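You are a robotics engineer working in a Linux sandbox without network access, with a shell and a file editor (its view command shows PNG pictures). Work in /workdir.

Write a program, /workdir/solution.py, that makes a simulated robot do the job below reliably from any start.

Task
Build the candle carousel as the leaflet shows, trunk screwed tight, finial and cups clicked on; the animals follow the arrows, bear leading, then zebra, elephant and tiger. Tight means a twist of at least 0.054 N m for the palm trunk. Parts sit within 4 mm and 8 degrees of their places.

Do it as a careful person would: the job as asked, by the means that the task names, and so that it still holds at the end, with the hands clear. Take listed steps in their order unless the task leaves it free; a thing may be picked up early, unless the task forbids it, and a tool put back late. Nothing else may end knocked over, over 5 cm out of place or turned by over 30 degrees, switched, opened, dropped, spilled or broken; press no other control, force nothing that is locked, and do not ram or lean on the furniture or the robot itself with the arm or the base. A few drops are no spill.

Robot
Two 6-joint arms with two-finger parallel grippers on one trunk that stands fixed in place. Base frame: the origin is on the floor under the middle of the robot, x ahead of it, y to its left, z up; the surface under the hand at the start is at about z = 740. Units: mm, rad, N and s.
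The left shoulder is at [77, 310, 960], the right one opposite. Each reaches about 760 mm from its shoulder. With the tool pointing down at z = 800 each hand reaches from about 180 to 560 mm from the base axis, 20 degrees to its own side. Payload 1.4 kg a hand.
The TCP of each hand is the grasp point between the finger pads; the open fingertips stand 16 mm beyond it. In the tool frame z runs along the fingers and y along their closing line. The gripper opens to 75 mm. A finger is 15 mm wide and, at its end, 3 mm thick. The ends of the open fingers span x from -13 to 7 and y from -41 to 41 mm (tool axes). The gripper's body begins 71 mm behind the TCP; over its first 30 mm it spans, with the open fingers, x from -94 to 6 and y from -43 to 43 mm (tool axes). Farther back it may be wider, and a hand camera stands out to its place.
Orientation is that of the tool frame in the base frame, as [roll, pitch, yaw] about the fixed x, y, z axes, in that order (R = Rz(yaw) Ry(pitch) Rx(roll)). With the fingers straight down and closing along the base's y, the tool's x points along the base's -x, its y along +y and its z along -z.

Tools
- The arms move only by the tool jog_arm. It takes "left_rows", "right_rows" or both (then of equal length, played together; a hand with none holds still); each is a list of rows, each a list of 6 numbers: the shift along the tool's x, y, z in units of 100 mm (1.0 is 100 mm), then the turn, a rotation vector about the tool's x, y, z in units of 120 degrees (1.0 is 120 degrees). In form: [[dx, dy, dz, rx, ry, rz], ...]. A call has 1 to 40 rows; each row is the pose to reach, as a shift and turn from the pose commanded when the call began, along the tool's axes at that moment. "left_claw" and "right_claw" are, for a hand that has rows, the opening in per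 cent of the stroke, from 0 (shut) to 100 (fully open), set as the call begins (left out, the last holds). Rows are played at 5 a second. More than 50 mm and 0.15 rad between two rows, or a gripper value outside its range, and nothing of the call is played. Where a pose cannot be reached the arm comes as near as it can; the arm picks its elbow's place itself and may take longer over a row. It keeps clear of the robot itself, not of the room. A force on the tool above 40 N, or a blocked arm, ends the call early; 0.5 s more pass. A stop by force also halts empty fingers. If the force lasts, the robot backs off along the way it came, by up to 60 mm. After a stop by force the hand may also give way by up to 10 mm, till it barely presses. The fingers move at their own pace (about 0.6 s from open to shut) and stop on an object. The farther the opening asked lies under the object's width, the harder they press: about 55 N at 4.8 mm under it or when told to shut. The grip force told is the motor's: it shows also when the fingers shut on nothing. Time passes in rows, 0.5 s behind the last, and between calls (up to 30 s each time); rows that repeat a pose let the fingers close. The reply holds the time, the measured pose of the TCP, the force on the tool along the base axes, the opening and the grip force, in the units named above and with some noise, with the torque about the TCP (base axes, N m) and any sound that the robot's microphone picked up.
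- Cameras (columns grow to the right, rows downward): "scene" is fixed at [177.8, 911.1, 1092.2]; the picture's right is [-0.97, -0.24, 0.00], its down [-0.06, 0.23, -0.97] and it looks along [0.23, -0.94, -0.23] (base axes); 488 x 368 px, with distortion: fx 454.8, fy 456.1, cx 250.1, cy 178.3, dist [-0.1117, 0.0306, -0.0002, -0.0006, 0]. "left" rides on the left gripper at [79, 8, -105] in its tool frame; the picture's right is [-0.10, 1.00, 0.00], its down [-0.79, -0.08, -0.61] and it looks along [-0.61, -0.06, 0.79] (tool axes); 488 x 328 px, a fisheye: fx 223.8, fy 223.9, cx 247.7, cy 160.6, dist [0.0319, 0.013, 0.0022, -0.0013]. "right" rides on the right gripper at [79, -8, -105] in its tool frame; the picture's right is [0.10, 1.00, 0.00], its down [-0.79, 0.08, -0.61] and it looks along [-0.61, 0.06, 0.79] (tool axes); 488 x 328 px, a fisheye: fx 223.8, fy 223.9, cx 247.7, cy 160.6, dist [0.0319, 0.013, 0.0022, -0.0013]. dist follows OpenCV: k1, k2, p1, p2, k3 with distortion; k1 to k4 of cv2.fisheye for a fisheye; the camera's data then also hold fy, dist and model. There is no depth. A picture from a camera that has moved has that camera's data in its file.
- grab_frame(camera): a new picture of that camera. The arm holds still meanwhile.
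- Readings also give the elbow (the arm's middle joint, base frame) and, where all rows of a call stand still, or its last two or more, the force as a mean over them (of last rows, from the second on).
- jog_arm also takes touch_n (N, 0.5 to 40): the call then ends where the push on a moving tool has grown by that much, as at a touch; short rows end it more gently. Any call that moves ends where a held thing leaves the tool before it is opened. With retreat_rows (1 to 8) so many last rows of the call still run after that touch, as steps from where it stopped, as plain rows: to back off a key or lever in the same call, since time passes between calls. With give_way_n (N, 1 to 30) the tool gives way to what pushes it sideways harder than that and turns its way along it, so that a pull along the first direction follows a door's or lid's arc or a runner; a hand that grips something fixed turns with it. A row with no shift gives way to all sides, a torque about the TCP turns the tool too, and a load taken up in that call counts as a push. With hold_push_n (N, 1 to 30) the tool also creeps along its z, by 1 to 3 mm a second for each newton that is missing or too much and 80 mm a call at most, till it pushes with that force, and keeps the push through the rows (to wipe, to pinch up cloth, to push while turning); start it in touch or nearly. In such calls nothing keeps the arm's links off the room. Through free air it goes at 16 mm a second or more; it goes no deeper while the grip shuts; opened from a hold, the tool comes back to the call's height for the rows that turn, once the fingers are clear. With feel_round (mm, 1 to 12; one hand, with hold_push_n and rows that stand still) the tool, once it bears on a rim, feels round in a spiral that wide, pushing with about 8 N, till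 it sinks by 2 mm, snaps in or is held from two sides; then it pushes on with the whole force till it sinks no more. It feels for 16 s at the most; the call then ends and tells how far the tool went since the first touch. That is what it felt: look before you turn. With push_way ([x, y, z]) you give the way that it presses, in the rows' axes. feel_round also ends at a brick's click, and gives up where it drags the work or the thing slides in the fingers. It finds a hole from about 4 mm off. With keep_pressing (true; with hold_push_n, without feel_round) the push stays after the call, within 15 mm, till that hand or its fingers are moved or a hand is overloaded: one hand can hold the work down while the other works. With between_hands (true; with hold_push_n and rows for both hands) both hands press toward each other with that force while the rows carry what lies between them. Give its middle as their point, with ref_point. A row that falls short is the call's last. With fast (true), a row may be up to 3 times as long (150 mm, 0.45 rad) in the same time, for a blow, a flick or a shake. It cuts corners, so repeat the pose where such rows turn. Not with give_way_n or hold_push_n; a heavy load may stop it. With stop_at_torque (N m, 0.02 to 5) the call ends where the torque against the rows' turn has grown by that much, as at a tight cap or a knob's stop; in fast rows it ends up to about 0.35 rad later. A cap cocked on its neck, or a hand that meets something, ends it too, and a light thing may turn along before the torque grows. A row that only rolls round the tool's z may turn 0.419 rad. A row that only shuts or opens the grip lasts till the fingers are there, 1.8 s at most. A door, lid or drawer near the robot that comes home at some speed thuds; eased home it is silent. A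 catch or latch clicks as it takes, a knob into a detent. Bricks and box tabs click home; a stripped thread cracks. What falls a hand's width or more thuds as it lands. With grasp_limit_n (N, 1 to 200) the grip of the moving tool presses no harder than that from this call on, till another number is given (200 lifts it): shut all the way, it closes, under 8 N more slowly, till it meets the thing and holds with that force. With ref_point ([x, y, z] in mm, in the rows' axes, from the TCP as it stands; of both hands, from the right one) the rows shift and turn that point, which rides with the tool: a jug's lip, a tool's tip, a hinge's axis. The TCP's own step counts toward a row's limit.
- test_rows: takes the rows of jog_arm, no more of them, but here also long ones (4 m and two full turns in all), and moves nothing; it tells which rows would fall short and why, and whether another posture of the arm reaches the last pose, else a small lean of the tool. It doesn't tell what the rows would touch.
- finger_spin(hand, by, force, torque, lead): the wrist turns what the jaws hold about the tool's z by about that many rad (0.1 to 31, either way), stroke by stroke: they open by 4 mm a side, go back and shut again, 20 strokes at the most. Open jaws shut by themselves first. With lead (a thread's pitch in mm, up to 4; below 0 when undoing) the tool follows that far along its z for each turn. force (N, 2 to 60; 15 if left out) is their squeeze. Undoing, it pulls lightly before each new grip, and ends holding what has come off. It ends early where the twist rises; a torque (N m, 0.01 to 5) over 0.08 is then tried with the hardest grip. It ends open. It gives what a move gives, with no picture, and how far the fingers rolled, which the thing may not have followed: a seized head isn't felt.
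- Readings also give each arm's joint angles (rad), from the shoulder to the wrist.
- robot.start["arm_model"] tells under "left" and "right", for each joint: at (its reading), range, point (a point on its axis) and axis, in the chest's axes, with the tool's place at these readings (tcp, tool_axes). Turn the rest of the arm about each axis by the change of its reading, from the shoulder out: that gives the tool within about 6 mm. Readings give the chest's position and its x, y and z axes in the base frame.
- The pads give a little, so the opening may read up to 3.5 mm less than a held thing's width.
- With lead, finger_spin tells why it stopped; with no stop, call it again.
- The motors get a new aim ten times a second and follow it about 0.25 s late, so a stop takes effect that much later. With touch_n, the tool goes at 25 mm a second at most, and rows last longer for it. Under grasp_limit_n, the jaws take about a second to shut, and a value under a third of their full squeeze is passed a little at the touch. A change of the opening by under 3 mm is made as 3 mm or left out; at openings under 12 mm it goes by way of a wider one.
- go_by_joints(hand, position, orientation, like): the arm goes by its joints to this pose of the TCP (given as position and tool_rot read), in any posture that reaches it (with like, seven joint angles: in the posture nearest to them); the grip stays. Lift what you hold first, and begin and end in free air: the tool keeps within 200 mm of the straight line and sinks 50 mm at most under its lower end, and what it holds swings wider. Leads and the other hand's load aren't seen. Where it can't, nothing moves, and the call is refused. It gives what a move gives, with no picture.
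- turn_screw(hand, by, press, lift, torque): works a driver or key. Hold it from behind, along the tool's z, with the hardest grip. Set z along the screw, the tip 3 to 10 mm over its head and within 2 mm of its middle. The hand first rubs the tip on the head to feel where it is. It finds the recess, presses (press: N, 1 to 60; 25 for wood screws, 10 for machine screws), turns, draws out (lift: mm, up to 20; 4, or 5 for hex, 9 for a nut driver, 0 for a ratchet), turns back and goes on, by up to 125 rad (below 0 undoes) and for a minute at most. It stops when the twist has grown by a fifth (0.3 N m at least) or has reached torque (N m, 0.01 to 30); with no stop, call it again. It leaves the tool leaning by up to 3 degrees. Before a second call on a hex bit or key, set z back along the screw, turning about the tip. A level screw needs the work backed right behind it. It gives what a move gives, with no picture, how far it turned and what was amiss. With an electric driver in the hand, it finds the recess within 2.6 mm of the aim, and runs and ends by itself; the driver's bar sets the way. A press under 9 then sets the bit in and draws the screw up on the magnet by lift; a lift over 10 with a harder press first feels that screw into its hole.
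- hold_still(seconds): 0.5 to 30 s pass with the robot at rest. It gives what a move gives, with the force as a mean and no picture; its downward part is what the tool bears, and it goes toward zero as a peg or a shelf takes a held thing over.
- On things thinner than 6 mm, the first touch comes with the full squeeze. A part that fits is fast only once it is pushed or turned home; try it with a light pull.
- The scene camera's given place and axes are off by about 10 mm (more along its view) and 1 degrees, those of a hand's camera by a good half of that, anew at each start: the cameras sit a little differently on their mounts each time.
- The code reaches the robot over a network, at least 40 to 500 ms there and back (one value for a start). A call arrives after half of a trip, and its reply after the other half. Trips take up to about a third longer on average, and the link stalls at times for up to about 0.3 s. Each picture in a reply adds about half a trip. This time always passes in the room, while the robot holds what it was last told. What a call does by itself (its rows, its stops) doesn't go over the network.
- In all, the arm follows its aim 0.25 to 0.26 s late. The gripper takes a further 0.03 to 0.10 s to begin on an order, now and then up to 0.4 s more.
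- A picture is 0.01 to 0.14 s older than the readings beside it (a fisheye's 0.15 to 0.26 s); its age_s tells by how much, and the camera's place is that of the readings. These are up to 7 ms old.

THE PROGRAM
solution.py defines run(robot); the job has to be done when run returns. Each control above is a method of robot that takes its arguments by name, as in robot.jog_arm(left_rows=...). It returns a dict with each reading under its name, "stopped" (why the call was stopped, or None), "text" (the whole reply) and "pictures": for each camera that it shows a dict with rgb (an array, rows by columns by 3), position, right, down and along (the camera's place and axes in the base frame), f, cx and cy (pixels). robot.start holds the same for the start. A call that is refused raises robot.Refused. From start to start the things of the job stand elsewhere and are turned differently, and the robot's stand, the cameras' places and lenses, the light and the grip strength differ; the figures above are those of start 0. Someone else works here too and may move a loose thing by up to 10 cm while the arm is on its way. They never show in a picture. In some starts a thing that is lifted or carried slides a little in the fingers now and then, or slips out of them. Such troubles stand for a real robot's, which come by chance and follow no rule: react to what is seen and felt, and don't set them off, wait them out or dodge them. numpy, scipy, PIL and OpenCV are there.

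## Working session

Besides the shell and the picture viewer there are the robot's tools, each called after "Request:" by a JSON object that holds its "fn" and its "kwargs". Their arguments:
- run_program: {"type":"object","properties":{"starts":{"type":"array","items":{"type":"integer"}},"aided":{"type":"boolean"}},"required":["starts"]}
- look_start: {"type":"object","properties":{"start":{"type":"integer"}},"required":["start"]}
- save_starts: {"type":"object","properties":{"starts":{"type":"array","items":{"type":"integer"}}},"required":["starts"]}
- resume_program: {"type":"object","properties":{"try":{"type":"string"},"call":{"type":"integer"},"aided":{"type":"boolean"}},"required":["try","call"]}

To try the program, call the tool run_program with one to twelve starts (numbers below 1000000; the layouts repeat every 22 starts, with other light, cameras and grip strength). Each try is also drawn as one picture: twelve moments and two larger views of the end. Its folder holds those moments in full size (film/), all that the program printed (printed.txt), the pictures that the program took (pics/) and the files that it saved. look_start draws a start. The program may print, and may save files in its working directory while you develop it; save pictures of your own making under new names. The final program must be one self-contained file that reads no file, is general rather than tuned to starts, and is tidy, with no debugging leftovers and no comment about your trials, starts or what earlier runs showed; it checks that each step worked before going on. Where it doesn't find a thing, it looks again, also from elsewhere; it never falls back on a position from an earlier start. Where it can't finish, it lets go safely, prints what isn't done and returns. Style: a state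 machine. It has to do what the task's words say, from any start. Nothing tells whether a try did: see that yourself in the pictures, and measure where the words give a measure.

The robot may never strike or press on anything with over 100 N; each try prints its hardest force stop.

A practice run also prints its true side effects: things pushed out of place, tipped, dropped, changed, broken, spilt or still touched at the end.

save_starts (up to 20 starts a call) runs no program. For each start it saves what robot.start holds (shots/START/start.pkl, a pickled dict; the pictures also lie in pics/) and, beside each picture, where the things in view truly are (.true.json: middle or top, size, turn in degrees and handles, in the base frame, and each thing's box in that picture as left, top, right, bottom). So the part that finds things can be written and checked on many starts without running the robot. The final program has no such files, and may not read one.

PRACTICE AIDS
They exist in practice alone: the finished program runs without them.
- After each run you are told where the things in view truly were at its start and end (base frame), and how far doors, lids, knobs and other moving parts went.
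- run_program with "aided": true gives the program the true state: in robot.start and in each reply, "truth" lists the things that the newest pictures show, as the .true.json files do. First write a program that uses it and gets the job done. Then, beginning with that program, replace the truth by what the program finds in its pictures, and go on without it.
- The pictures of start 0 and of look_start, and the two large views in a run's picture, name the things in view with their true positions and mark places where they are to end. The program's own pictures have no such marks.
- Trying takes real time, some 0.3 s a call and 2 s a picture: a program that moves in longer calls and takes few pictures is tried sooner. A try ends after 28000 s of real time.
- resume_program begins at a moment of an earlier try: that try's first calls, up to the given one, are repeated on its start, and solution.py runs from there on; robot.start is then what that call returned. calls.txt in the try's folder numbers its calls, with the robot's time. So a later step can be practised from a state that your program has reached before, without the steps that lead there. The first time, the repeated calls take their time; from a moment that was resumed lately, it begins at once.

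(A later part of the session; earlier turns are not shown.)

```bash
cd /workdir && cat src/a_kin.py src/b_cam.py src/c_cal.py
```

```text
from functools import partial

import cv2
import numpy as np
from scipy import linalg, ndimage, sparse
from scipy.spatial.transform import Rotation

cv2.setNumThreads(1)

# ---------------------------------------------------------------- geometry

UP = np.array([0.0, 0.0, 1.0])
DOWN = np.diag([-1.0, 1.0, -1.0])
TABLE = 740.0


def rotation(axis, angle):
    """Rotations about a base axis, one for each angle."""
    i, j = (axis + 1) % 3, (axis + 2) % 3
    m = np.zeros(np.shape(angle) + (3, 3))
    m[..., axis, axis], m[..., i, i], m[..., j, j] = 1, np.cos(angle), np.cos(angle)
    m[..., j, i], m[..., i, j] = np.sin(angle), -np.sin(angle)
    return m


rot_x, rot_y, rot_z = (partial(rotation, axis) for axis in range(3))


def turn(vector):
    return Rotation.from_rotvec(vector).as_matrix()


def turn_between(a, b):
    """The rotation vector, in base axes, that takes orientation a to b."""
    return Rotation.from_matrix(b @ a.mT).as_rotvec()


def wrap(angle, period=2 * np.pi):
    return (angle + period / 2) % period - period / 2


def norm(v):
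    return np.linalg.norm(v, axis=-1)


def unit(v):
    return v / np.maximum(norm(v), 1e-9)[..., None]


def heading(angle):
    return rot_z(angle)[..., 0]


def bearing(v):
    return np.arctan2(v[..., 1], v[..., 0])


def skew(v):
    o = np.zeros(len(v))
    return np.stack([o, -v[:, 2], v[:, 1], v[:, 2], o, -v[:, 0], -v[:, 1], v[:, 0], o], 1).reshape(-1, 3, 3)


def tool_axes(yaw, pitch, roll=0.0):
    """Fingers down, swung forward by pitch and facing yaw (rad)."""
    return rot_z(yaw) @ rot_y(-pitch) @ rot_x(roll) @ DOWN


# -------------------------------------------------------------- kinematics

SIDES = ("right", "left")
SHOULDER = {"right": np.array([60.0, -300.0, 960.0]), "left": np.array([60.0, 300.0, 960.0])}
UPPER_ARM, FOREARM, FOREARM_BEND, WRIST_LINK = 264.0, np.hypot(245, 60), np.arctan2(245, 60), 74.0
WRIST_TO_TCP = np.array([44.0, 0.0, 166.3])
JOINT_LOW = np.array([-2.5, -1.535, -1.535, -3.106, -1.535, -2.059])
JOINT_HIGH = np.array([2.5, 2.059, 1.483, -0.035, 1.535, 2.059])


def chain(side, q):
    """Joint origins, joint axes, TCP and tool axes for six joint angles, or for rows of them."""
    q = np.moveaxis(q, -1, 0)
    swing = rot_z(q[0])
    link = swing @ rot_y(q[1] + q[2] + q[3])
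    shoulder = SHOULDER[side] + 20 * swing[..., 0]
    elbow = shoulder + UPPER_ARM * (swing @ rot_y(q[1]))[..., 2]
    hinge = elbow + FOREARM * (swing @ rot_y(q[1] + q[2] + FOREARM_BEND))[..., 2]
    wrist = hinge - WRIST_LINK * link[..., 2]
    axes = link @ rot_x(q[4]) @ rot_z(q[5]) @ DOWN
    return (np.stack([shoulder - 20 * swing[..., 0], shoulder, elbow, hinge, wrist, wrist], -2),
            np.stack([swing[..., 2], *[swing[..., 1]] * 3, link[..., 0], -axes[..., 2]], -2),
            wrist + axes @ WRIST_TO_TCP, axes)


def forward(side, q):
    return chain(side, q)[2:]


def jacobian(side, q, point=None):
    """Shift of a point that rides with the tool, and its turn, for each joint."""
    origins, joint_axes, tcp, _ = chain(side, q)
    levers = (tcp if point is None else point)[..., None, :] - origins
    return np.concatenate([np.cross(joint_axes, levers), joint_axes], -1).mT


def inverse(side, position, axes):
    """Joint angles for poses, with the reach (mm) left over."""
    wrist = position - axes @ WRIST_TO_TCP - SHOULDER[side]
    q0 = np.arctan2(wrist[..., 1], wrist[..., 0])
    c, s = np.cos(q0)[..., None], np.sin(q0)[..., None]
    m = axes @ DOWN
    ahead, across = c * m[..., 0, :] + s * m[..., 1, :], c * m[..., 1, :] - s * m[..., 0, :]
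    lean = np.arctan2(ahead[..., 2], m[..., 2, 2])
    x = np.hypot(wrist[..., 0], wrist[..., 1]) - 20 + WRIST_LINK * np.sin(lean)
    z = wrist[..., 2] + WRIST_LINK * np.cos(lean)
    span = np.hypot(x, z)
    bend = np.arccos(np.clip((span ** 2 - UPPER_ARM ** 2 - FOREARM ** 2) / (2 * UPPER_ARM * FOREARM), -1, 1))
    q1 = np.arctan2(x, z) - np.arctan2(FOREARM * np.sin(bend), UPPER_ARM + FOREARM * np.cos(bend))
    q2 = bend - FOREARM_BEND
    q = np.stack([q0, q1, q2, lean - q1 - q2, np.arcsin(np.clip(-across[..., 2], -1, 1)),
                  np.arctan2(across[..., 0], across[..., 1])], -1)
    return q, UPPER_ARM + FOREARM - span


def travel_left(q):
    """How far (rad) the joint that is nearest to a stop still has to go."""
    return np.minimum(q - JOINT_LOW, JOINT_HIGH - q).min(-1)


def holding_torques(side, q):
    """Rough torques (N m) with which the joints bear the arm's weight."""
    origins, joint_axes, _, axes = chain(side, q)
    masses = ((1.5, origins[..., 1:3, :].mean(-2), 2), (1.0, origins[..., 2:4, :].mean(-2), 3),
              (0.8, origins[..., 4, :], 4), (0.7, origins[..., 4, :] + 70 * axes[..., 2], 6))
    return sum(9.81e-3 * mass * np.cross(joint_axes, centre[..., None, :] - origins)[..., 2] * (np.arange(6) < joints)
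               for mass, centre, joints in masses)

# ----------------------------------------------------------------- cameras

MOUNT = {"right": (np.array([79.25, -7.8, -104.8]), turn([-0.5336, -0.4841, 1.4153])),
         "left": (np.array([79.25, 7.8, -104.8]), turn([-0.4966, -0.5476, 1.6016]))}
SAG = np.array([0.0, 0.65, 0.3, 6.0, 20.0, 0.0]) * 1e-3   # rad per N m of holding torque
PLAY = 2.0e-3                                            # backlash of the first joint, rad


class Lens:
    """The fisheye model of a hand camera."""

    def __init__(self, picture):
        self.focal = np.array([picture["f"], picture["fy"]])
        self.centre = np.array([picture["cx"], picture["cy"]])
        self.terms = np.r_[np.asarray(picture["dist"])[::-1], 1.0]
        self.size = np.array(picture["rgb"].shape[1::-1])
        self.angles = np.linspace(0, 1.5, 1500)
        self.radii = self.angles * np.polyval(self.terms, self.angles ** 2)

    def pixels(self, points):
        r = np.maximum(np.hypot(points[..., 0], points[..., 1]), 1e-9)
        angle = np.minimum(np.arctan2(r, points[..., 2]), 1.5)
        scale = angle * np.polyval(self.terms, angle * angle) / r
        return self.centre + self.focal * points[..., :2] * scale[..., None]

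    def rays(self, pixels):
        flat = (pixels - self.centre) / self.focal
        r = np.maximum(norm(flat), 1e-9)
        angle = np.interp(r, self.radii, self.angles)
        return np.concatenate([flat * (np.sin(angle) / r)[..., None], np.cos(angle)[..., None]], -1)


class Calibration:
    """How one arm's joints, camera and shoulder truly sit, against what is read.

    Its values: six joint offsets, the camera's shift and twist on its mount, the TCP's
    error in the middle of the arm's range, and the tilt of the whole arm about that point.
    """

    SPREAD = np.r_[0.012, 0.008, 0.008, 0.045, 0.04, 0.025, [5.0] * 3, [0.008] * 3, [3.0] * 3, 0.005, 0.007]
    USUAL = np.r_[np.zeros(16), -0.006]

    def __init__(self, side):
        self.side = side
        self.values = self.USUAL.copy()
        self.middle = SHOULDER[side] + [260, 0, 0]
        self.lever = jacobian(side, inverse(side, self.middle, DOWN)[0])[:3]

    def stand(self):
        return self.values[12:15] - self.lever @ self.values[:6]

    def tilt(self):
        return turn(np.r_[self.values[15:], 0.0])

    def true_joints(self, q):
        return q + self.values[:6] - SAG * holding_torques(self.side, q)

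    def motor_joints(self, q):
        return q - self.values[:6] + SAG * holding_torques(self.side, q)

    def forward(self, true_joints):
        position, axes = forward(self.side, true_joints)
        return self.middle + (position + self.stand() - self.middle) @ self.tilt().T, self.tilt() @ axes

    def inverse(self, position, axes):
        return inverse(self.side, (position - self.middle) @ self.tilt() + self.middle - self.stand(), self.tilt().T @ axes)

    def mount(self):
        place, axes = MOUNT[self.side]
        return place + self.values[6:9], turn(self.values[9:12]) @ axes


class Shot:
    """A hand camera's picture and where the hand was when it was taken."""

    def __init__(self, rgb, lens, calibration, joints, width):
        self.rgb, self.lens, self.calibration, self.joints, self.width = rgb, lens, calibration, joints, width
        self.side = calibration.side
        self.slack = np.zeros(6)
        self.covered = hand_mask(self, 3)
        self.locate()

    def locate(self):
        self.true_joints = self.calibration.true_joints(self.joints) + self.slack
        self.tcp, self.tool = self.calibration.forward(self.true_joints)
        place, axes = self.calibration.mount()
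        self.place, self.axes = self.tcp + self.tool @ place, self.tool @ axes

    def pixels(self, points):
        return self.lens.pixels((points - self.place) @ self.axes)

    def rays(self, pixels):
        return self.lens.rays(pixels) @ self.axes.T

    def on_level(self, pixels, z):
        rays = self.rays(pixels)
        return self.place + rays * ((z - self.place[2]) / np.minimum(rays[..., 2], -1e-3))[..., None]


def joints_of_picture(side, picture):
    """The motor angles that go with a picture's camera place."""
    place, axes = MOUNT[side]
    tool = Rotation.from_matrix(np.array([picture["right"], picture["down"], picture["along"]]).T @ axes.T).as_matrix()
    return inverse(side, np.asarray(picture["position"]) - tool @ place, tool)[0]


# A finger in slices: z along the tool, its back's x, its thickness.  Its front lies at x = FINGER_FRONT.
FINGER = np.array([[15.0, -4, 2.5], [5, -13, 3.8], [-15, -30, 7], [-28, -43, 12.5], [-42, -61, 18], [-55, -88, 23], [-72, -94, 23]])
FINGER_FRONT = 7.0


def hand_mask(shot, margin):
    """The pixels that the picture's own hand, or the rim of the lens, covers."""
    place, axes = shot.calibration.mount()
    blocks = [[(x, y, z) for x in np.linspace(-94, 7, 4) for y in np.linspace(-45, 45, 7) for z in (-67, -100, -140)]]
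    for side in (-1, 1):
        for pair in zip(FINGER, FINGER[1:]):
            blocks.append([(x, side * (shot.width / 2 + y), z) for z, back, thick in pair
                           for x, y in ((FINGER_FRONT, 0), (FINGER_FRONT, thick), (back, 0), (back, 3))])
    mask = np.zeros(shot.rgb.shape[:2], np.uint8)
    for block in blocks:
        outline = cv2.convexHull(shot.lens.pixels((np.array(block) - place) @ axes).astype(np.float32))
        cv2.fillConvexPoly(mask, np.round(outline * 16).astype(np.int32), 1, shift=4)
    rows, columns = np.ogrid[:mask.shape[0], :mask.shape[1]]
    mask |= np.hypot(columns - shot.lens.centre[0], rows - shot.lens.centre[1]) > 1.1 * shot.lens.focal[0]
    return cv2.dilate(mask, cv2.getStructuringElement(cv2.MORPH_ELLIPSE, (2 * margin + 1,) * 2)) > 0

# -------------------------------------------------------- self-calibration

JOINT_SLACK = np.array([0.8, 0.5, 0.5, 0.5, 0.6, 0.5]) * 1e-3


def features(shot):
    """Rays and descriptors of the corners that a picture shows beside the hand."""
    sift = cv2.SIFT_create(contrastThreshold=0.015, enable_precise_upscale=True)
    points, codes = sift.detectAndCompute(cv2.cvtColor(shot.rgb, cv2.COLOR_RGB2GRAY),
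                                          (~hand_mask(shot, 6)).astype(np.uint8))
    small = [i for i, point in enumerate(points) if point.size < 10]
    if len(small) < 2:
        return np.tile(UP, (2, 1)), np.zeros((2, 128), np.float32)
    codes = codes[small]
    return shot.lens.rays(np.array([points[i].pt for i in small])), np.sqrt(codes / codes.sum(1, keepdims=True))


def match_features(codes):
    """Pairs of feature numbers that look alike, counted through all pictures."""
    first = np.cumsum([0] + [len(c) for c in codes])
    pairs = []
    for i in range(len(codes)):
        for j in range(i):
            alike = codes[i] @ codes[j].T
            rows, best = np.arange(len(alike)), alike.argmax(1)
            mutual = alike.argmax(0)[best] == rows
            score = alike[rows, best]
            alike[rows, best] = 0
            good = mutual & (1 - score < 0.55 * (1 - alike.max(1)))
            pairs.append(np.stack([first[i] + rows[good], first[j] + best[good]], 1))
    return np.vstack(pairs)


def link_tracks(shots, shot_of, rays, pairs, tolerance):
    """Joins the pairs whose rays meet into points seen thrice or more."""
    origins = np.array([s.place for s in shots])[shot_of]
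    ways = np.einsum("nij,nj->ni", np.array([s.axes for s in shots])[shot_of], rays)
    a, b = pairs.T
    normal, base = np.cross(ways[a], ways[b]), origins[b] - origins[a]
    square = np.maximum((normal ** 2).sum(1), 1e-9)
    along_a = (np.cross(base, ways[b]) * normal).sum(1) / square
    along_b = (np.cross(base, ways[a]) * normal).sum(1) / square
    end_a, end_b = origins[a] + ways[a] * along_a[:, None], origins[b] + ways[b] * along_b[:, None]
    meet = ((np.minimum(along_a, along_b) > 60) & (np.maximum(along_a, along_b) < 1000)
            & (norm(end_a - end_b) < tolerance * (along_a + along_b) / 2) & (end_a[:, 2] > TABLE - 20 - 800 * tolerance))
    graph = sparse.coo_matrix((np.ones(meet.sum()), (a[meet], b[meet])), shape=(len(rays),) * 2)
    label = sparse.csgraph.connected_components(graph, directed=False)[1]
    key = label * len(shots) + shot_of
    keep = np.bincount(key)[key] == 1
    keep &= np.bincount(label[keep], minlength=label.max() + 1)[label] >= 3
    point_of = np.unique(label[keep], return_inverse=True)[1]
    across = np.eye(3) - ways[keep, :, None] * ways[keep, None]
    matrices = sum_by(point_of, across) + 1e-6 * np.eye(3)
    targets = sum_by(point_of, np.einsum("nij,nj->ni", across, origins[keep]))
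    return keep, point_of, np.linalg.solve(matrices, targets[..., None])[..., 0]


def sum_by(index, values, count=None):
    total = np.zeros((count or index.max() + 1,) + values.shape[1:])
    np.add.at(total, index, values)
    return total


def adjust_bundle(shots, calibrations, shot_of, point_of, rays, points, scale):
    """One Gauss-Newton step on the calibrations, the pictures' joints and the points."""
    count, focal = len(shots), shots[0].lens.focal[0]
    to_point = points[point_of] - np.array([s.place for s in shots])[shot_of]
    way = unit(to_point)
    seen = np.einsum("nij,nj->ni", np.array([s.axes for s in shots])[shot_of], rays)
    error = (way - seen) * focal
    weight = (1 / (1 + (norm(error) / scale) ** 2) / max(0.7 * scale, 0.5))[:, None, None]
    by_point = weight * (np.eye(3) - way[:, :, None] * way[:, None]) * (focal / norm(to_point))[:, None, None]
    by_camera = np.concatenate([-by_point, weight * skew(seen) * focal], 2)
    weighted = error[..., None] * weight
    point_inverse = np.linalg.inv(sum_by(point_of, by_point.mT @ by_point) + 1e-6 * np.eye(3))
    point_slope = sum_by(point_of, by_point.mT @ weighted)[..., 0]
    coupling = np.zeros((count, 6, len(points), 3))
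    coupling[shot_of, :, point_of, :] = by_camera.mT @ by_point
    eased = np.einsum("apj,pjk->apk", coupling.reshape(6 * count, -1, 3), point_inverse).reshape(6 * count, -1)
    coupling = coupling.reshape(6 * count, -1)
    normal = linalg.block_diag(*sum_by(shot_of, by_camera.mT @ by_camera, count)) - eased @ coupling.T
    slope = sum_by(shot_of, by_camera.mT @ weighted, count).ravel() - eased @ point_slope.ravel()

    size = len(Calibration.USUAL)
    link = np.zeros((6 * count, 2 * size + 6 * count))
    for i, shot in enumerate(shots):
        calibration = shot.calibration
        tcp, tool = forward(shot.side, shot.true_joints)
        by_joint = jacobian(shot.side, shot.true_joints, tcp + tool @ calibration.mount()[0])
        by_tilt = np.vstack([np.cross(np.eye(2, 3), shot.place - calibration.middle).T, np.eye(3, 2)])
        by_value = np.hstack([by_joint, np.kron(np.eye(2), shot.tool), np.eye(6, 3), by_tilt])
        by_value[:3, :6] -= calibration.lever
        first = size * SIDES.index(shot.side)
        link[6 * i:6 * i + 6, first:first + size] = by_value
        link[6 * i:6 * i + 6, 2 * size + 6 * i:2 * size + 6 * i + 6] = by_joint
    state = np.concatenate([c.values for c in calibrations] + [s.slack for s in shots])
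    usual = np.r_[np.tile(Calibration.USUAL, 2), np.zeros(6 * count)]
    prior = np.r_[np.tile(Calibration.SPREAD, 2), np.tile(JOINT_SLACK, count)] ** -2
    step = -np.linalg.solve(link.T @ normal @ link + np.diag(prior), link.T @ slope + prior * (state - usual))
    state += step
    for calibration, values in zip(calibrations, state[:2 * size].reshape(2, size)):
        calibration.values = values
    for shot, slack in zip(shots, state[2 * size:].reshape(count, 6)):
        shot.slack = slack
        shot.locate()
    pull = point_slope + (coupling.T @ (link @ step)).reshape(-1, 3)
    return points - np.einsum("pjk,pk->pj", point_inverse, pull), norm(error)


def calibrate(shots, calibrations):
    """Fits both arms' calibrations to the pictures; gives each picture's count of agreeing corners."""
    rays, codes = zip(*(features(s) for s in shots))
    shot_of = np.repeat(np.arange(len(shots)), [len(r) for r in rays])
    rays, pairs = np.vstack(rays), match_features(codes)
    for tolerance, scales in ((0.12, (30, 20, 12, 8, 5, 3, 2)), (0.012, (2, 1.5, 1, 1, 1))):
        keep, point_of, points = link_tracks(shots, shot_of, rays, pairs, tolerance)
        for scale in scales:
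            points, error = adjust_bundle(shots, calibrations, shot_of[keep], point_of, rays[keep], points, scale)
    return np.bincount(shot_of[keep][error < 1], minlength=len(shots))


def level(shots, calibrations, feet):
    """Tilts and lifts both arms' frames so that points known to lie on the table do; gives that plane."""
    design = np.c_[np.ones(len(feet)), feet[:, :2] - [450, -100]]
    weights = np.ones(len(feet))
    for _ in range(6):
        weighted = design.T * weights / 0.5 ** 2
        plane = np.linalg.solve(weighted @ design + np.diag(np.array([6.0, 0.01, 0.01]) ** -2), weighted @ (feet[:, 2] - TABLE))
        weights = 1 / (1 + (feet[:, 2] - TABLE - design @ plane) ** 2)
    tilt, pivot = np.array([-plane[2], plane[1], 0.0]), np.array([450, -100, TABLE + plane[0]])
    for calibration in calibrations:
        calibration.values[12:15] += np.cross(tilt, calibration.middle - pivot) - plane[0] * UP
        calibration.values[15:] += tilt[:2]
    for shot in shots:
        shot.locate()
    return plane
```

```bash
cd /workdir && cat src/d_parts.py src/e_fit.py
```

```text
# ------------------------------------------------------------------ shapes

class Solid:
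    """An anticlockwise outline in x and z, spun round z or drawn out to both sides along y."""

    CELL, BORDER = 0.25, 24.0

    def __init__(self, outline, half_width=None, at=(0, 0, 0), plain=False):
        self.outline, self.half_width, self.at = np.array(outline, float), half_width, np.array(at, float)
        whole = self.outline
        if half_width is None and whole[:, 0].min() == 0:
            whole = np.where(whole[:, :1] == 0, whole - [3, 0], whole)
        self.low, self.high = whole.min(0) - self.BORDER, whole.max(0) + self.BORDER
        inside = np.zeros(np.ceil((self.high - self.low) / self.CELL).astype(int)[::-1] + 1, np.uint8)
        cv2.fillPoly(inside, [np.round((whole - self.low) / self.CELL * 16).astype(np.int32)], 1, shift=4)
        outer, inner = (cv2.distanceTransform(m, cv2.DIST_L2, cv2.DIST_MASK_PRECISE) for m in (1 - inside, inside))
        self.field = (outer - inner + inside) * self.CELL
        self.edges = np.zeros((0, 4, 3)) if plain else self.spun_edges() if half_width is None else self.drawn_edges()
        self.edges[:, 0] += self.at
        reach = np.abs(self.outline[:, 0]).max()
        across = reach if half_width is None else half_width
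        self.box = self.at + [[-reach, -across, self.outline[:, 1].min()], [reach, across, self.outline[:, 1].max()]]

    def skin(self, spacing):
        """Points spread over its surface."""
        points = []
        for start, run, _, _ in self.sides():
            for point in np.linspace(start, start + run, int(np.ceil(norm(run) / spacing)), endpoint=False):
                if self.half_width is None:
                    count = 4 * int(np.ceil(point[0] * np.pi / 2 / spacing)) or 1
                    points += list(rot_z(np.arange(count) * 2 * np.pi / count) @ point)
                else:
                    points += [point + [0, y, 0] for y in (-self.half_width, self.half_width)]
        return self.at + points

    def sides(self):
        """For each side of the outline: its start and run, its normal and that of the side before."""
        start = np.insert(self.outline, 1, 0, axis=1)
        run = np.roll(start, -1, 0) - start
        normal = unit(np.cross(run, [0, 1, 0])) * -1
        return zip(start, run, normal, np.roll(normal, 1, 0))

    def spun_edges(self):
        """Bits of edge as rows of: middle, run, and the normals of the two faces that meet there."""
        count = int(np.clip(self.outline[:, 0].max() * 5, 24, 160))
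        step = 2 * np.pi / count
        bits = []
        for start, run, normal, before in self.sides():
            if start[0] > 0:
                bits.append([start, [0, start[0] * step, 0], normal, before])
            if run[2] != 0 and start[0] + run[0] / 2 > 0:
                bits += [[p, r, rot_z(step / 2) @ normal, rot_z(-step / 2) @ normal] for p, r in cut(start, run)]
        return np.vstack([np.array(bits) @ rot_z(step * k).T for k in range(count)])

    def drawn_edges(self):
        out = np.array([0.0, 1.0, 0.0])
        bits = []
        for start, run, normal, before in self.sides():
            bits += [[p, r, normal, before] for p, r in cut(start - self.half_width * out, 2 * self.half_width * out)]
            for way in (out, -out):
                bits += [[p, r, normal, way] for p, r in cut(start + self.half_width * way, run)]
        return np.array(bits)

    def distance(self, points):
        p = points - self.at
        flat = np.stack([np.hypot(p[:, 0], p[:, 1]) if self.half_width is None else p[:, 0], p[:, 2]], 1)
        near = np.clip(flat, self.low, self.high)
        column, row = ((near - self.low) / self.CELL + 0.5).astype(int).T
        distance = self.field[row, column] + norm(flat - near)
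        if self.half_width is None:
            return distance
        beside = np.abs(p[:, 1]) - self.half_width
        return np.where(np.minimum(distance, beside) > 0, np.hypot(distance, beside), np.maximum(distance, beside))


def cut(start, run):
    """A straight line in bits, each as its middle and its run."""
    count = int(np.clip(np.ceil(norm(run) / 1.3), 1, 50))
    return [(start + run * (k + 0.5) / count, run / count) for k in range(count)]


def drawing(corners, z):
    """The edges of a closed figure on a level face."""
    start = np.insert(np.array(corners, float), 2, z, axis=1)
    return np.array([[p, r, UP, UP] for a, b in zip(start, np.roll(start, -1, 0)) for p, r in cut(a, b - a)])


def rod(radius, top, bottom=0.0, **rest):
    return Solid([(0, bottom), (radius, bottom), (radius, top), (0, top)], **rest)


def tube(radius, bore, top):
    return Solid([(bore, 0), (radius, 0), (radius, top), (bore, top)])


def pin(radius, top, bottom, bevel, **rest):
    return Solid([(0, bottom), (radius, bottom), (radius, top - bevel), (radius - bevel, top), (0, top)], **rest)


def block(length, width, height, **rest):
    return Solid([(-length / 2, 0), (length / 2, 0), (length / 2, height), (-length / 2, height)], width / 2, **rest)


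class Shape:
    """Solids and drawn figures that make up a part; its origin is the middle of its underside."""

    def __init__(self, *solids, figures=()):
        self.solids = solids
        self.edges = np.vstack([s.edges for s in solids] + list(figures))
        bend = (self.edges[:, 2] * self.edges[:, 3]).sum(1)
        self.sharp = (bend < 0.8) | (np.arange(len(bend)) >= sum(len(s.edges) for s in solids))
        self.box = np.array([np.min([s.box[0] for s in solids], 0), np.max([s.box[1] for s in solids], 0)])
        self.height = self.box[1, 2]
        self.skin = np.vstack([s.skin(6 + norm(np.ptp(self.box, axis=0)) / 25) for s in solids])

    def distance(self, points):
        return np.min([s.distance(points) for s in self.solids], 0)


def animal(outline):
    return Shape(block(30, 16, 8), Solid(outline, 6.0))


QUARTERS = np.arange(4) * np.pi / 2
BASE_TOP, STUD_RADIUS, STUD_TOP = 18.0, 78.0, 27.0
DISC_TOP, POCKET_FLOOR, POCKET_RADIUS, HUB_TOP = 11.0, 4.0, 36.0, 33.5
WOOD_TOP = 68.0
RACK_TOP, RACK_FLOOR = 18.0, 8.0
POCKET = np.array([[-8.3, -15.3], [8.3, -15.3], [8.3, 15.3], [-8.3, 15.3]]) + [POCKET_RADIUS, 0]

RACK_CANDLES = np.array([[x, 25.0, RACK_FLOOR] for x in (-102.5, -52.5, -2.5, 47.5)])
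RACK_TRUNK = np.array([102.5, -25.0, RACK_FLOOR])
CIRCLE = np.array([heading(a)[:2] for a in np.arange(20) * np.pi / 10])

SHAPES = {
    "rack": Shape(block(249, 92, RACK_TOP), figures=[drawing(9.3 * CIRCLE + [x, -25], RACK_TOP) for x in RACK_CANDLES[:, 0]]),
    "base": Shape(Solid([(0, 0), (98, 0), (98, 13), (93, BASE_TOP), (0, BASE_TOP)]), pin(3, 60, BASE_TOP, 1),
                  *(pin(3, STUD_TOP, BASE_TOP, 0.8, at=STUD_RADIUS * heading(a + np.pi / 4)) for a in QUARTERS)),
    "collar": Shape(tube(10, 3.25, 16)),
    "turntable": Shape(rod(54, DISC_TOP), pin(10, HUB_TOP, DISC_TOP, 0.6), pin(3, 43, HUB_TOP, 0.8),
                       figures=[drawing(POCKET @ rot_z(a)[:2, :2].T, DISC_TOP) for a in QUARTERS]),
    "bear": animal([(-14.3, 8), (-5.5, 8), (-5, 15), (3, 15.5), (3.5, 8), (12, 8), (11.5, 20), (22, 23), (22.2, 25),
                    (20.5, 28.5), (16.5, 30), (15, 35), (12, 35.3), (10, 32.5), (4, 35.5), (-8, 34.8), (-15.3, 30.5),
                    (-16.5, 18.5)]),
    "zebra": animal([(-14, 8), (-8.8, 8), (-8, 21.2), (5.8, 21.2), (6.6, 8), (11.2, 8), (11.5, 24.2), (14.4, 34),
                     (19.6, 30.5), (22, 33.2), (12.2, 45.5), (4.7, 33), (-11, 33), (-13.8, 31), (-16.2, 26),
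                     (-17.2, 19.3), (-14.3, 21.2)]),
    "elephant": animal([(-15, 8), (-7.2, 8), (-6.5, 17.3), (2.2, 17.2), (2.5, 8), (9.6, 8), (10, 23.2), (15.6, 24.2),
                        (17.4, 11.7), (21, 11.7), (22.2, 22.7), (20.5, 33.5), (15.2, 39.8), (8.4, 40.4), (3.5, 37.5),
                        (-8.2, 37.8), (-15, 33.5), (-17.4, 24.7)]),
    "tiger": animal([(-13.5, 8), (-7.9, 8), (-6.9, 17.2), (6.7, 17.2), (7.7, 8), (13.3, 8), (13.4, 21.5), (19, 22.5),
                     (22, 25.5), (21.3, 29.5), (18, 32), (16.5, 34.5), (11, 29.5), (-12.5, 28.7), (-16, 27.8),
                     (-18.4, 35.6), (-20.7, 34.6), (-18.4, 25.3), (-14.5, 22.8)]),
    "trunk": Shape(rod(8.6, WOOD_TOP), pin(3, 130, WOOD_TOP, 1)),
    "crown": Shape(tube(8, 3.3, 22), rod(36, 9, plain=True)),
    "fan": Shape(tube(11, 3.3, 28), rod(66, 13, plain=True)),
    "finial": Shape(Solid([(3.2, 0), (9, 0), (9, 3), (6, 4.5), (6, 7), (8, 10), (9.7, 12.7), (10.2, 15.5), (9.7, 18.3),
                           (8, 21.2), (5.5, 23.4), (2.8, 25.2), (0, 27.5), (0, 10), (3.2, 10)])),
    "cup": Shape(Solid([(3.2, 0), (8.2, 0), (8.2, 11), (14, 13.5), (8.7, 12.8), (8.7, 30), (6.9, 30), (6.9, 14), (0, 14),
                        (0, 10), (3.2, 10)])),
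    "candle": Shape(Solid([(0, 0), (6.5, 0), (6.5, 53), (1.5, 62), (0, 62)])),
}


class Thing:
    """A shape at a place."""

    def __init__(self, name, position, axes=np.eye(3), shape=None):
        self.name, self.position, self.axes = name, np.array(position, float), axes
        self.shape = shape or SHAPES[name]

    def point(self, local):
        return self.position + np.asarray(local, float) @ self.axes.T

    def middle(self):
        return self.point(self.shape.box.mean(0))

    def yaw(self):
        return bearing(self.axes[:, 0])

    def moved(self, position=None, axes=None):
        return Thing(self.name, self.position if position is None else position,
                     self.axes if axes is None else axes, self.shape)

    def take(self, other):
        """Adopts another's pose."""
        self.position, self.axes = other.position, other.axes

    def bounds(self):
        skin = self.point(self.shape.skin)
        return skin.min(0) - 1, skin.max(0) + 1

    def distance(self, points, limit):
        """How far each of some points lies outside it, up to the limit."""
        limit, near = np.broadcast_to(limit, len(points)), np.arange(len(points))
        low, high = self.bounds()
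        for k in (2, 1, 0):
            near = near[np.abs(points[near, k] - (low[k] + high[k]) / 2) < (high[k] - low[k]) / 2 + limit[near]]
        distance = limit.astype(float)
        if len(near):
            distance[near] = np.minimum(self.shape.distance((points[near] - self.position) @ self.axes), limit[near])
        return distance

# -------------------------------------------- fitting shapes to the pictures

SIGHT_STEPS = np.cumsum(np.r_[1.0, np.geomspace(0.8, 9, 30)])
TONES = np.array([[0.35, 0.45, 0.2], [1.3, -1.3, 0], [0.0, 1.0, -1.0]], np.float32)   # lightness and two hues
SAMPLE = 0.5                                                                          # pixels
SPREAD = np.random.default_rng(0).normal(size=(1500, 6))


def sample(image, pixels):
    pixels = pixels.astype(np.float32)
    flat = cv2.remap(image, pixels[..., 0].reshape(len(pixels), -1), pixels[..., 1].reshape(len(pixels), -1),
                     cv2.INTER_LINEAR, borderMode=cv2.BORDER_REPLICATE)
    return flat.reshape(pixels.shape[:-1] + image.shape[2:])


def in_view(shot, points):
    """Which points lie inside the picture and are not behind the hand."""
    pixels = np.round(shot.pixels(points)).astype(int)
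    inside = ((pixels > 2) & (pixels < shot.lens.size - 3)).all(-1)
    pixels = np.clip(pixels, 0, shot.lens.size - 1)
    in_hand = (points - shot.tcp) @ shot.tool
    before_fingers = (norm(in_hand) < 70) & ((np.abs(in_hand[..., 1]) < shot.width / 2 + 1.5) | (in_hand[..., 0] > FINGER_FRONT))
    return inside & (~shot.covered[pixels[..., 1], pixels[..., 0]] | before_fingers)


def unhidden(shot, points, things):
    """Which points none of the things hides."""
    seen = np.ones(len(points), bool)
    if len(points):
        sight = (points[:, None] + unit(shot.place - points)[:, None] * SIGHT_STEPS[:, None]).reshape(-1, 3)
        low, high = sight.min(0), sight.max(0)
        for thing in things:
            middle = thing.middle()
            if norm(middle - np.clip(middle, low, high)) < norm(np.ptp(thing.shape.box, axis=0)) / 2:
                seen &= thing.distance(sight, 0.1).reshape(len(points), -1).min(1) > -0.2
    return seen


def visible_edges(shot, thing, others, only=None):
    """The middles and runs of the bits of a thing's edges that a picture shows."""
    edges = thing.shape.edges
    to_camera = (shot.place - thing.position) @ thing.axes - edges[:, 0]
    facing = np.einsum("nki,ni->nk", edges[:, 2:], to_camera) > 0
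    edges = edges[(facing[:, 0] != facing[:, 1]) | (facing[:, 0] & thing.shape.sharp)]
    points = thing.point(edges[:, 0])
    keep = in_view(shot, points) & (True if only is None else only(points))
    edges, points = edges[keep] @ thing.axes.T, points[keep]
    keep = unhidden(shot, points + 0.3 * unit(edges[:, 2] + edges[:, 3]), [thing] + others)
    return points[keep], edges[keep, 1]


class Trace:
    """How sharply a picture changes on short lines across the edges that a thing would show there."""

    def __init__(self, shot, points, runs, pivot, reach):
        sight = points.mean(0) - shot.place
        self.wobble = (0.2 + 0.002 * norm(sight)) ** 2 * np.eye(3) + 0.012 ** 2 * np.outer(sight, sight)
        pixels = shot.pixels(points)
        run = shot.pixels(points + runs / 2) - shot.pixels(points - runs / 2)
        along = unit(run)
        self.across = along[:, ::-1] * [1, -1]
        self.weights = np.minimum(norm(run), 3.0) / 3
        shifts = np.stack([((shot.pixels(points + 0.1 * e) - pixels) * self.across).sum(1) for e in np.eye(3)], 1) * 10
        self.slopes = np.hstack([shifts, np.cross(points - pivot, shifts)])
        self.offsets = np.arange(-reach, reach + SAMPLE / 2, SAMPLE)
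        lines = pixels[:, None] + self.across[:, None] * self.offsets[:, None]
        colour = sum(sample(shot.rgb, lines + k * along[:, None]).astype(np.float32) for k in (-1, 0, 1)) / 3
        change = norm(ndimage.gaussian_filter1d(np.log(colour + 25) @ TONES.T, 1.3, axis=1, order=1)) / SAMPLE
        self.strength = change / (change + 0.07)
        self.strength[sample(shot.covered.view(np.uint8), lines) > shot.covered.view(np.uint8)[
            tuple(np.round(pixels[:, ::-1]).astype(int).T)][:, None]] = 0.2

    def scores(self, steps, blur):
        """How well the edges would lie after each of some small moves."""
        table = ndimage.gaussian_filter1d(self.strength, blur / SAMPLE, axis=1)
        table -= ndimage.gaussian_filter1d(self.strength, (2 * blur + 1.5) / SAMPLE, axis=1)
        index = np.clip((steps @ self.slopes.T - self.offsets[0]) / SAMPLE + 0.5, 0, len(self.offsets) - 1).astype(int)
        return table[np.arange(len(table)), index] @ self.weights

    def nearest(self, step, width):
        """For each line the offset of the edge nearest to where a move puts it, and how clear that edge is."""
        s = self.strength
        rise, fall = s[:, 1:-1] - s[:, :-2], s[:, 1:-1] - s[:, 2:]
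        places = self.offsets[1:-1] + SAMPLE / 2 * (rise - fall) / np.maximum(rise + fall, 1e-6)
        off = places - (self.slopes @ step)[:, None]
        merit = ((rise > 0) & (fall >= 0)) * np.clip(s[:, 1:-1] - 0.15, 0, 0.45) / 0.45 * np.exp(-0.5 * (off / width) ** 2)
        rows, best = np.arange(len(s)), merit.argmax(1)
        return np.clip(places[rows, best], self.offsets[0], self.offsets[-1]), merit[rows, best]

    def equations(self, step, width):
        """Normal equations for the move, from the edges nearest to where a move puts them."""
        offsets, merit = self.nearest(step, width)
        weighted = self.slopes.T * merit * self.weights / 0.6 ** 2
        return weighted @ self.slopes, weighted @ offsets


def refine(traces, step, stiffness, total):
    """Pulls a move onto the edges, each picture being allowed to sit a little off; gives merit, move and stiffness."""
    own = np.zeros((len(traces), 6))
    for width in (1.5, 1.0, 0.8):
        normals, targets = map(np.array, zip(*(t.equations(step + o, width) for t, o in zip(traces, own))))
        give = np.linalg.inv(normals[:, :3, :3] + np.linalg.inv([t.wobble for t in traces]))
        ease = normals[:, :, :3] @ give
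        normal = (normals - ease @ normals[:, :3]).sum(0) + stiffness
        step = np.linalg.solve(normal, (targets - np.matvec(ease, targets[:, :3])).sum(0) - stiffness @ total)
        own[:, :3] = np.matvec(give, targets[:, :3] - normals[:, :3] @ step)
    return sum(t.nearest(step + o, 0.8)[1] @ t.weights for t, o in zip(traces, own)), step, normal


def doubt(shift, turn_z=0.0, rise=None, tilt=0.0):
    """A covariance of a pose: shifts in mm, turns in rad."""
    return np.diag([shift, shift, shift if rise is None else rise, tilt, tilt, turn_z]) ** 2 + 1e-10 * np.eye(6)


def fit(thing, shots, prior, others=(), only=None, pivot=None):
    """The pose near a thing's own that suits the pictures best.

    The result carries its covariance and its match: the share of its edges that the pictures bear out.
    """
    pivot = thing.middle() if pivot is None else pivot
    root, stiffness = np.linalg.cholesky(prior), np.linalg.inv(prior)
    total, posed = np.zeros(6), thing.moved()
    posed.match, posed.evidence, posed.covariance = 0.0, 0.0, prior
    for search in (1.0, 0.25, 0.0):
        centre = pivot + total[:3]
        traces = []
        for shot in shots:
            points, runs = visible_edges(shot, posed, list(others), only)
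            if len(points) >= 8:
                scale = shot.lens.focal[0] / norm(points - shot.place).min()
                swing = np.sqrt(prior.diagonal()[:3].max() + prior.diagonal()[3:].max() * norm(points - centre).max() ** 2)
                traces.append(Trace(shot, points, runs, centre, np.ceil(4 + min(2.5 * search * swing * scale, 26))))
        if not traces:
            return posed
        starts = [np.zeros(6)]
        if search:
            steps = search * SPREAD @ root.T
            lines = np.vstack([t.slopes for t in traces])
            apart = lines.T @ lines / len(lines)
            scores = sum(t.scores(steps, np.clip(search * np.sqrt(np.trace(apart @ prior)) / 5, 0.4, 1.5)) for t in traces)
            for _ in range(5 if search == 1 else 2):
                starts.append(steps[np.argmax(scores)])
                scores[((steps - starts[-1]) @ apart * (steps - starts[-1])).sum(1) < 1.5] = -np.inf
        merit, step, normal = max((refine(traces, start, stiffness, total) for start in starts),
                                  key=lambda r: r[0] * (1 - 0.01 * (total + r[1]) @ stiffness @ (total + r[1])))
        total += step
        posed = thing.moved(pivot + total[:3] + turn(total[3:]) @ (thing.position - pivot), turn(total[3:]) @ thing.axes)
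        posed.evidence = sum(t.weights.sum() for t in traces)
        posed.match, posed.covariance = merit / posed.evidence, np.linalg.inv(normal)
    return posed
```

```bash
cd /workdir && cat src/f_arm.py src/g_room.py
```

```text
# -------------------------------------------------------------------- arms

STIFFNESS = np.array([82, 100, 60, 9, 9, 6.5])           # of the joints' motors, N m per rad
FRICTION = np.array([5, 9, 12, 13, 7, 6]) * 1e-3         # how far a moving joint usually trails its aim, rad
STEP = np.array([0.8, 0.9, 1.0, 1.2, 1.5, 3.0]) * 1e-3   # smaller joint moves are not worth trying
FIRST_JOINT = np.eye(6)[0]


class Trouble(Exception):
    """A step did not go as it should."""


class Arm:
    """Moves one hand to true poses, making up for its calibration, softness and friction."""

    def __init__(self, link, side):
        self.link, self.side, self.calibration = link, side, Calibration(side)
        self.joints, self.play = None, 0.0
        self.lag = np.array([-FRICTION, FRICTION]) / 2
        self.way = np.zeros(6, int)
        self.held = None   # the part in the fingers, placed in the tool's axes

    def read(self, reply):
        q, way = reply[self.side + "_joint angles"], 1 if self.side == "right" else -1
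        joints = np.array([way * q[0], q[1], q[3] - np.pi / 2, q[4] - np.pi / 2, -way * (q[5] - np.pi / 2), -way * q[6]])
        if self.joints is None:
            self.joints, self.aim = joints, joints
        self.play = np.clip(self.play - (joints[0] - self.joints[0]), -PLAY, PLAY)
        self.joints, self.width = joints, reply[self.side + "_width"]
        self.force = np.array(reply[self.side + "_contact_force"])
        self.locate()

    def locate(self):
        self.true_joints = self.calibration.true_joints(self.joints + FIRST_JOINT * self.play)
        self.tcp, self.tool = self.calibration.forward(self.true_joints)

    def load(self):
        """The held part at its place in the room."""
        return self.held.moved(self.tcp + self.tool @ self.held.position, self.tool @ self.held.axes)

    def solve(self, positions, axes):
        """True joint angles for poses, and whether the arm gets there."""
        joints, reach = self.calibration.inverse(np.asarray(positions, float), axes)
        return joints, (reach > 1.5) & (travel_left(joints - self.calibration.values[:6]) > 0.04)

    def line(self, position, axes, pace):
        """True joint angles along a straight line to a pose, in steps of pace mm."""
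        twist = turn_between(self.tool, axes)
        count = int(max(1, np.ceil(norm(position - self.tcp) / pace), np.ceil(norm(twist) / 0.1)))
        shares = np.arange(1, count + 1)[:, None] / count
        path, reached = self.solve(self.tcp + (position - self.tcp) * shares, turn(twist * shares) @ self.tool)
        if not reached[-1]:
            raise Trouble(f"the {self.side} hand cannot reach {np.round(position)}")
        return path

    def drive(self, aims, opening=None, **options):
        """Plays motor aims, in rows that the robot takes; gives the reply."""
        if opening is not None:
            options[self.side + "_claw"] = float(np.clip(opening / 0.75, 0, 100))
        aims = in_steps(self.side, np.vstack([self.aim, aims]), 45, 0.14)
        for first in range(0, len(aims), 40):
            origin, axes = forward(self.side, self.aim)
            places, tools = forward(self.side, aims[first:first + 40])
            rows = np.c_[(places - origin) @ axes / 100, turn_between(np.eye(3), axes.T @ tools) / np.radians(120)]
            reply = self.link.call("jog_arm", **{self.side + "_rows": rows.tolist()}, **options)
            self.aim = aims[first:first + 40][-1]
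            if reply["stopped"] or "out of reach" in reply["text"]:
                self.aim = self.joints
                raise Trouble(f"the {self.side} arm stopped: {reply['stopped'] or 'out of reach'}")
        return reply

    def give(self, true_joints, force):
        """How far the motors' aims must lead for the tool to push with a force."""
        return np.asarray(force, float) @ jacobian(self.side, true_joints)[..., :3, :] / 1000 * (1 / STIFFNESS + SAG)

    def follow(self, path, push=None, learn=True, **options):
        """Goes through true joint angles, each joint led by its friction, and pushing with a force if one is given."""
        self.goal = self.calibration.forward(path[-1])
        at, aim, aims, moved = self.joints + FIRST_JOINT * self.play, self.aim, [], np.zeros(6, bool)
        for wanted in self.calibration.motor_joints(path):
            moving = np.abs(wanted - at) > STEP
            self.way = np.where(moving, wanted > at, self.way)
            lead = self.lag[self.way, range(6)] + FIRST_JOINT * (2 * self.way - 1) * PLAY
            at, aim, moved = np.where(moving, wanted, at), np.where(moving, wanted + lead, aim), moved | moving
            aims.append(aim)
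        if push is not None:
            aims = list(np.array(aims) + self.give(path, push))
        reply = self.drive(aims + aims[-1:], **options)
        if learn and push is None:
            seen = np.clip(self.aim - self.joints, -3 * FRICTION, 3 * FRICTION)
            self.lag[self.way, range(6)] += 0.4 * moved * (seen - self.lag[self.way, range(6)])
        return reply

    def glide(self, position, axes=None, pace=15.0, **options):
        return self.follow(self.line(position, self.goal[1] if axes is None else axes, pace), **options)

    def settle(self, tolerance, tries=3):
        goal = self.goal
        for _ in range(tries):
            if norm((goal[0] - self.tcp) * [1, 1, 0.5]) > tolerance:
                self.glide(*goal)
        return self.tcp - goal[0]

    def relax(self):
        """Takes back whatever the motors lead by beyond their friction."""
        easy = np.clip(self.aim, self.joints - 0.7 * FRICTION, self.joints + 0.7 * FRICTION)
        return self.drive(np.linspace(self.aim, easy, 4)[[1, 2, 3, 3]])

    def grip(self, opening):
        return self.drive([self.aim], opening)

    def anchor(self, position, axes):
        """Goes to a pose in free air by the robot's own means, so that the motors' aim is known."""
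        self.link.call("go_by_joints", hand=self.side, position=list(map(float, position)),
                       orientation=Rotation.from_matrix(axes).as_euler("xyz").tolist())
        self.aim = inverse(self.side, np.asarray(position, float), axes)[0]
        self.goal = self.tcp, self.tool

    def look(self):
        picture = self.link.call("grab_frame", camera=self.side)["pictures"][self.side]
        joints = joints_of_picture(self.side, picture) + FIRST_JOINT * self.play
        return Shot(picture["rgb"], Lens(picture), self.calibration, joints, self.width)


def in_steps(side, corners, shift, swing):
    """Joint angles on the way from the first of some corners through the others, in bounded steps of the tool."""
    steps = []
    for start, end in zip(corners, corners[1:]):
        count = 1
        while True:
            between = np.linspace(start, end, count + 1)
            places, tools = forward(side, between)
            excess = max(norm(np.diff(places, axis=0)).max() / shift, norm(turn_between(tools[:-1], tools[1:])).max() / swing)
            if excess <= 1:
                break
            count = int(np.ceil(count * excess))
        steps.append(between[1:])
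    return np.vstack(steps)

# ---------------------------------------------------------- room for the arms

AMPLE = 20.0   # gaps wider than this all count the same, mm


def row_of_balls(start, end, count, radius):
    return np.c_[np.linspace(start, end, count), np.full(count, radius)]


def finger_balls():
    """Small balls over the finger on the tool's +y side, when it is shut."""
    balls = []
    for z in (14.5, 10, 5, -1, -8, -16, -25, -35, -45, -54):
        back, thick = (np.interp(-z, -FINGER[:, 0], FINGER[:, k]) for k in (1, 2))
        count = int(np.ceil((FINGER_FRONT - back) / (8 - min(z, 0) / 4))) + 1
        balls.append(row_of_balls([back + 1.5, thick - 1.5, z], [FINGER_FRONT - 1.5, thick - 1.5, z], count, 1.5))
        if z < -5:
            balls.append(row_of_balls([back + 1.5, 1.5, z], [FINGER_FRONT - 1.5, 1.5, z], 2, 1.5))
    return np.vstack(balls)


FINGER_BALLS = finger_balls()
PALM_BALLS = np.vstack([row_of_balls([-82, y, -72], [-6, y, -72], 5, 14) for y in (-32, -11, 11, 32)]
                       + [row_of_balls([-44, 0, -100], [-44, 0, -190], 5, 31), [-82, 0, -98, 20],
                          row_of_balls([-5, 0, -125], [65, 0, -125], 7, 9)])


def hand_balls(side, width):
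    """Balls (x, y, z, radius) that fill a hand, in the tool's axes; the camera's come last."""
    finger = FINGER_BALLS + [0, width / 2, 0, 0]
    place, axes = MOUNT[side]
    camera = place - 16 * axes[:, 2]
    return np.vstack([finger, finger * [1, -1, 1, 1], PALM_BALLS, np.r_[place, 15],
                      row_of_balls(camera - 10 * axes[:, 0], camera + 10 * axes[:, 0], 3, 17)])


def link_balls(side, joints):
    """Centres and radii of balls that fill the wrist motor, the forearm and the upper arm."""
    origins, joint_axes, _, _ = chain(side, joints)
    shoulder, elbow, hinge, wrist = np.moveaxis(origins[:, 1:5], 1, 0)
    centres = [wrist + 48 * joint_axes[:, 4], *np.linspace(hinge, elbow, 7), *np.linspace(elbow, shoulder, 6)[1:-1]]
    return np.stack(centres, 1), np.r_[38.0, [46] * 11]


BODY = [Thing("body", [65, 0, 450], shape=Shape(block(200, 880, 400, plain=True)))] + [
    Thing("shoulder", SHOULDER[side] - [0, 0, 110], shape=Shape(rod(66, 160, plain=True))) for side in SIDES]
IDLE_HAND = Shape(block(200, 125, 260, plain=True))


def wind_up(arm, joints, push):
    """How poor postures are for pushing down: the motors' aim must lead far, and yet be a pose that the robot takes."""
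    aims = joints + arm.give(joints, -push * UP)
    tcp, tool = forward(arm.side, aims)
    balls = hand_balls(arm.side, 20)[-len(PALM_BALLS) - 4:]
    links, link_radii = link_balls(arm.side, aims)
    centres = np.concatenate([tcp[:, None], tcp[:, None] + balls[:, :3] @ tool.mT, links[:, :8]], 1)
    gaps = BODY[0].distance(centres.reshape(-1, 3), 80).reshape(centres.shape[:2]) - np.r_[55, balls[:, 3], link_radii[:8]]
    allowed = (gaps > 8).all(1) & (travel_left(aims - arm.calibration.values[:6]) > 0.05)
    return np.where(allowed, (norm(tcp - forward(arm.side, joints)[0]) / 160) ** 2, np.inf)


class Room:
    """What the arms have to keep clear of."""

    def __init__(self, arms):
        self.arms, self.things, self.clutter = arms, [], []

    def gaps(self, arm, joints, width, load=None, skip=()):
        """For rows of true joint angles: each ball's gap to the nearest obstacle, and the gap it needs at least."""
        tcp, tool = arm.calibration.forward(joints)
        balls = hand_balls(arm.side, width)
        count = len(balls)
        if load is not None:
            balls = np.vstack([balls, np.c_[load.point(load.shape.skin), np.zeros(len(load.shape.skin))]])
        links, link_radii = link_balls(arm.side, joints)
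        centres = np.concatenate([tcp[:, None] + balls[:, :3] @ tool.mT, links[:, :8]], 1)
        radii = np.r_[balls[:, 3], link_radii[:8]]
        points, limit = centres.reshape(-1, 3), np.tile(radii + AMPLE, len(joints))
        idle = [Thing("hand", a.tcp + a.tool @ [5, 0, 16], a.tool @ DOWN, IDLE_HAND) for a in self.arms if a is not arm]
        distance = np.minimum(points[:, 2] - TABLE, limit)
        for thing in BODY + idle + self.clutter + self.things:
            if thing not in skip:
                distance = thing.distance(points, distance.clip(0))
        gaps = distance.reshape(len(joints), -1) - radii
        own_arm = (norm(centres[:, count - 2, None] - links[:, 2:]) - link_radii[2:]).min(1) - radii[count - 2]
        gaps[:, count - 2] = np.minimum(gaps[:, count - 2], own_arm)
        return gaps, np.r_[np.interp(norm(balls[:, :3]), [15, 60, 130], [1.0, 2.5, 3.5]), [3.0] * 8]

    def clear(self, arm, joints, width, load=None, skip=(), margin=0.0):
        gaps, least = self.gaps(arm, joints, width, load, skip)
        return (gaps > np.maximum(least, margin)).all(1)

    def rate(self, arm, positions, axes, width, load=None, skip=(), push=0.0):
        """How awkward poses are for an arm: infinite where they are out of reach, have no room or cannot push so hard."""
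        joints, reach = arm.calibration.inverse(positions, axes)
        travel = travel_left(joints - arm.calibration.values[:6])
        cost = np.where((reach > 4) & (travel > 0.08), 0.0, np.inf)
        if push:
            cost[np.isfinite(cost)] = wind_up(arm, joints[np.isfinite(cost)], push)
        usable = np.flatnonzero(np.isfinite(cost))
        for rows in np.array_split(usable, len(usable) // 400 + 1) if len(usable) else ():
            gaps, least = self.gaps(arm, joints[rows], width, load, skip)
            tight = (np.maximum(1 - gaps / (4.5 * least), 0) ** 2).sum(1)
            strain = (3 * np.exp(-reach[rows] / 12) + 3 * np.exp(-travel[rows] / 0.15)
                      + 0.3 * joints[rows, 5] ** 2 + 0.8 * joints[rows, 4] ** 2)
            cost[rows] += np.where((gaps > least).all(1), 2 * np.sqrt(tight) + strain, np.inf)
        return cost

    def exits(self, arm, joints, width, load):
        """Straight ways from a posture out into the open: for each of some heights the shortest."""
        tcp, tool = arm.calibration.forward(joints)
        gaps, least = self.gaps(arm, joints[None], width, load)
        allowed = np.minimum(least, gaps[0] - 1)
        inward = unit((SHOULDER[arm.side] - tcp) * [1, 1, 0])
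        for level in np.arange(TABLE + 45, TABLE + 340, 30):
            found = None
            for back, pull in ((0, 0), (40, 0), (0, 50), (90, 0), (40, 60), (0, 130), (90, 90), (60, 180)):
                corner = tcp - back * tool[:, 2]
                end = corner + pull * inward + UP * max(level - corner[2], 0)
                places = np.vstack([np.linspace(a, b, int(np.ceil(norm(b - a) / 12)) + 1)[1:]
                                    for a, b in ((tcp, corner), (corner, end))] + [end])
                path, reached = arm.solve(places, tool[None])
                if reached.all():
                    gaps = self.gaps(arm, path, width, load)[0]
                    if (gaps > allowed).all() and gaps[-1].min() > 13:
                        found = path
                        break
            yield found

    def route(self, arm, goal, width):
        """True joint angles that lead an arm, with what it holds, to a goal past all obstacles, and no higher than need be."""
        start = arm.true_joints
        direct = in_steps(arm.side, [start, goal], 12, 0.08)
        gaps, least = self.gaps(arm, np.vstack([start, direct]), width, arm.held)
        ramp = np.minimum(np.arange(len(gaps)), np.arange(len(gaps))[::-1])[:, None]
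        if len(direct) < 12 and (gaps >= np.minimum(gaps[[0, -1]].min(0) - 1 + ramp, 12)).all():
            return in_steps(arm.side, [start, goal], 20, 0.1)
        for out, into in zip(self.exits(arm, start, width, arm.held), self.exits(arm, goal, width, arm.held)):
            if out is None or into is None:
                continue
            tcp, tool = arm.calibration.forward((out[-1] + into[-1]) / 2)
            for pull in (0, 60, 130):
                middle, reached = arm.solve(tcp + pull * unit((SHOULDER[arm.side] - tcp) * [1, 1, 0]), tool)
                corners = [out[-1], middle, into[-1]]
                if reached and self.clear(arm, in_steps(arm.side, corners, 15, 0.08), width, arm.held, margin=12).all():
                    return np.vstack([out[-1::-2][::-1], in_steps(arm.side, corners, 36, 0.12), into[::-1][::2], goal])
        raise Trouble(f"no way for the {arm.side} hand")
```

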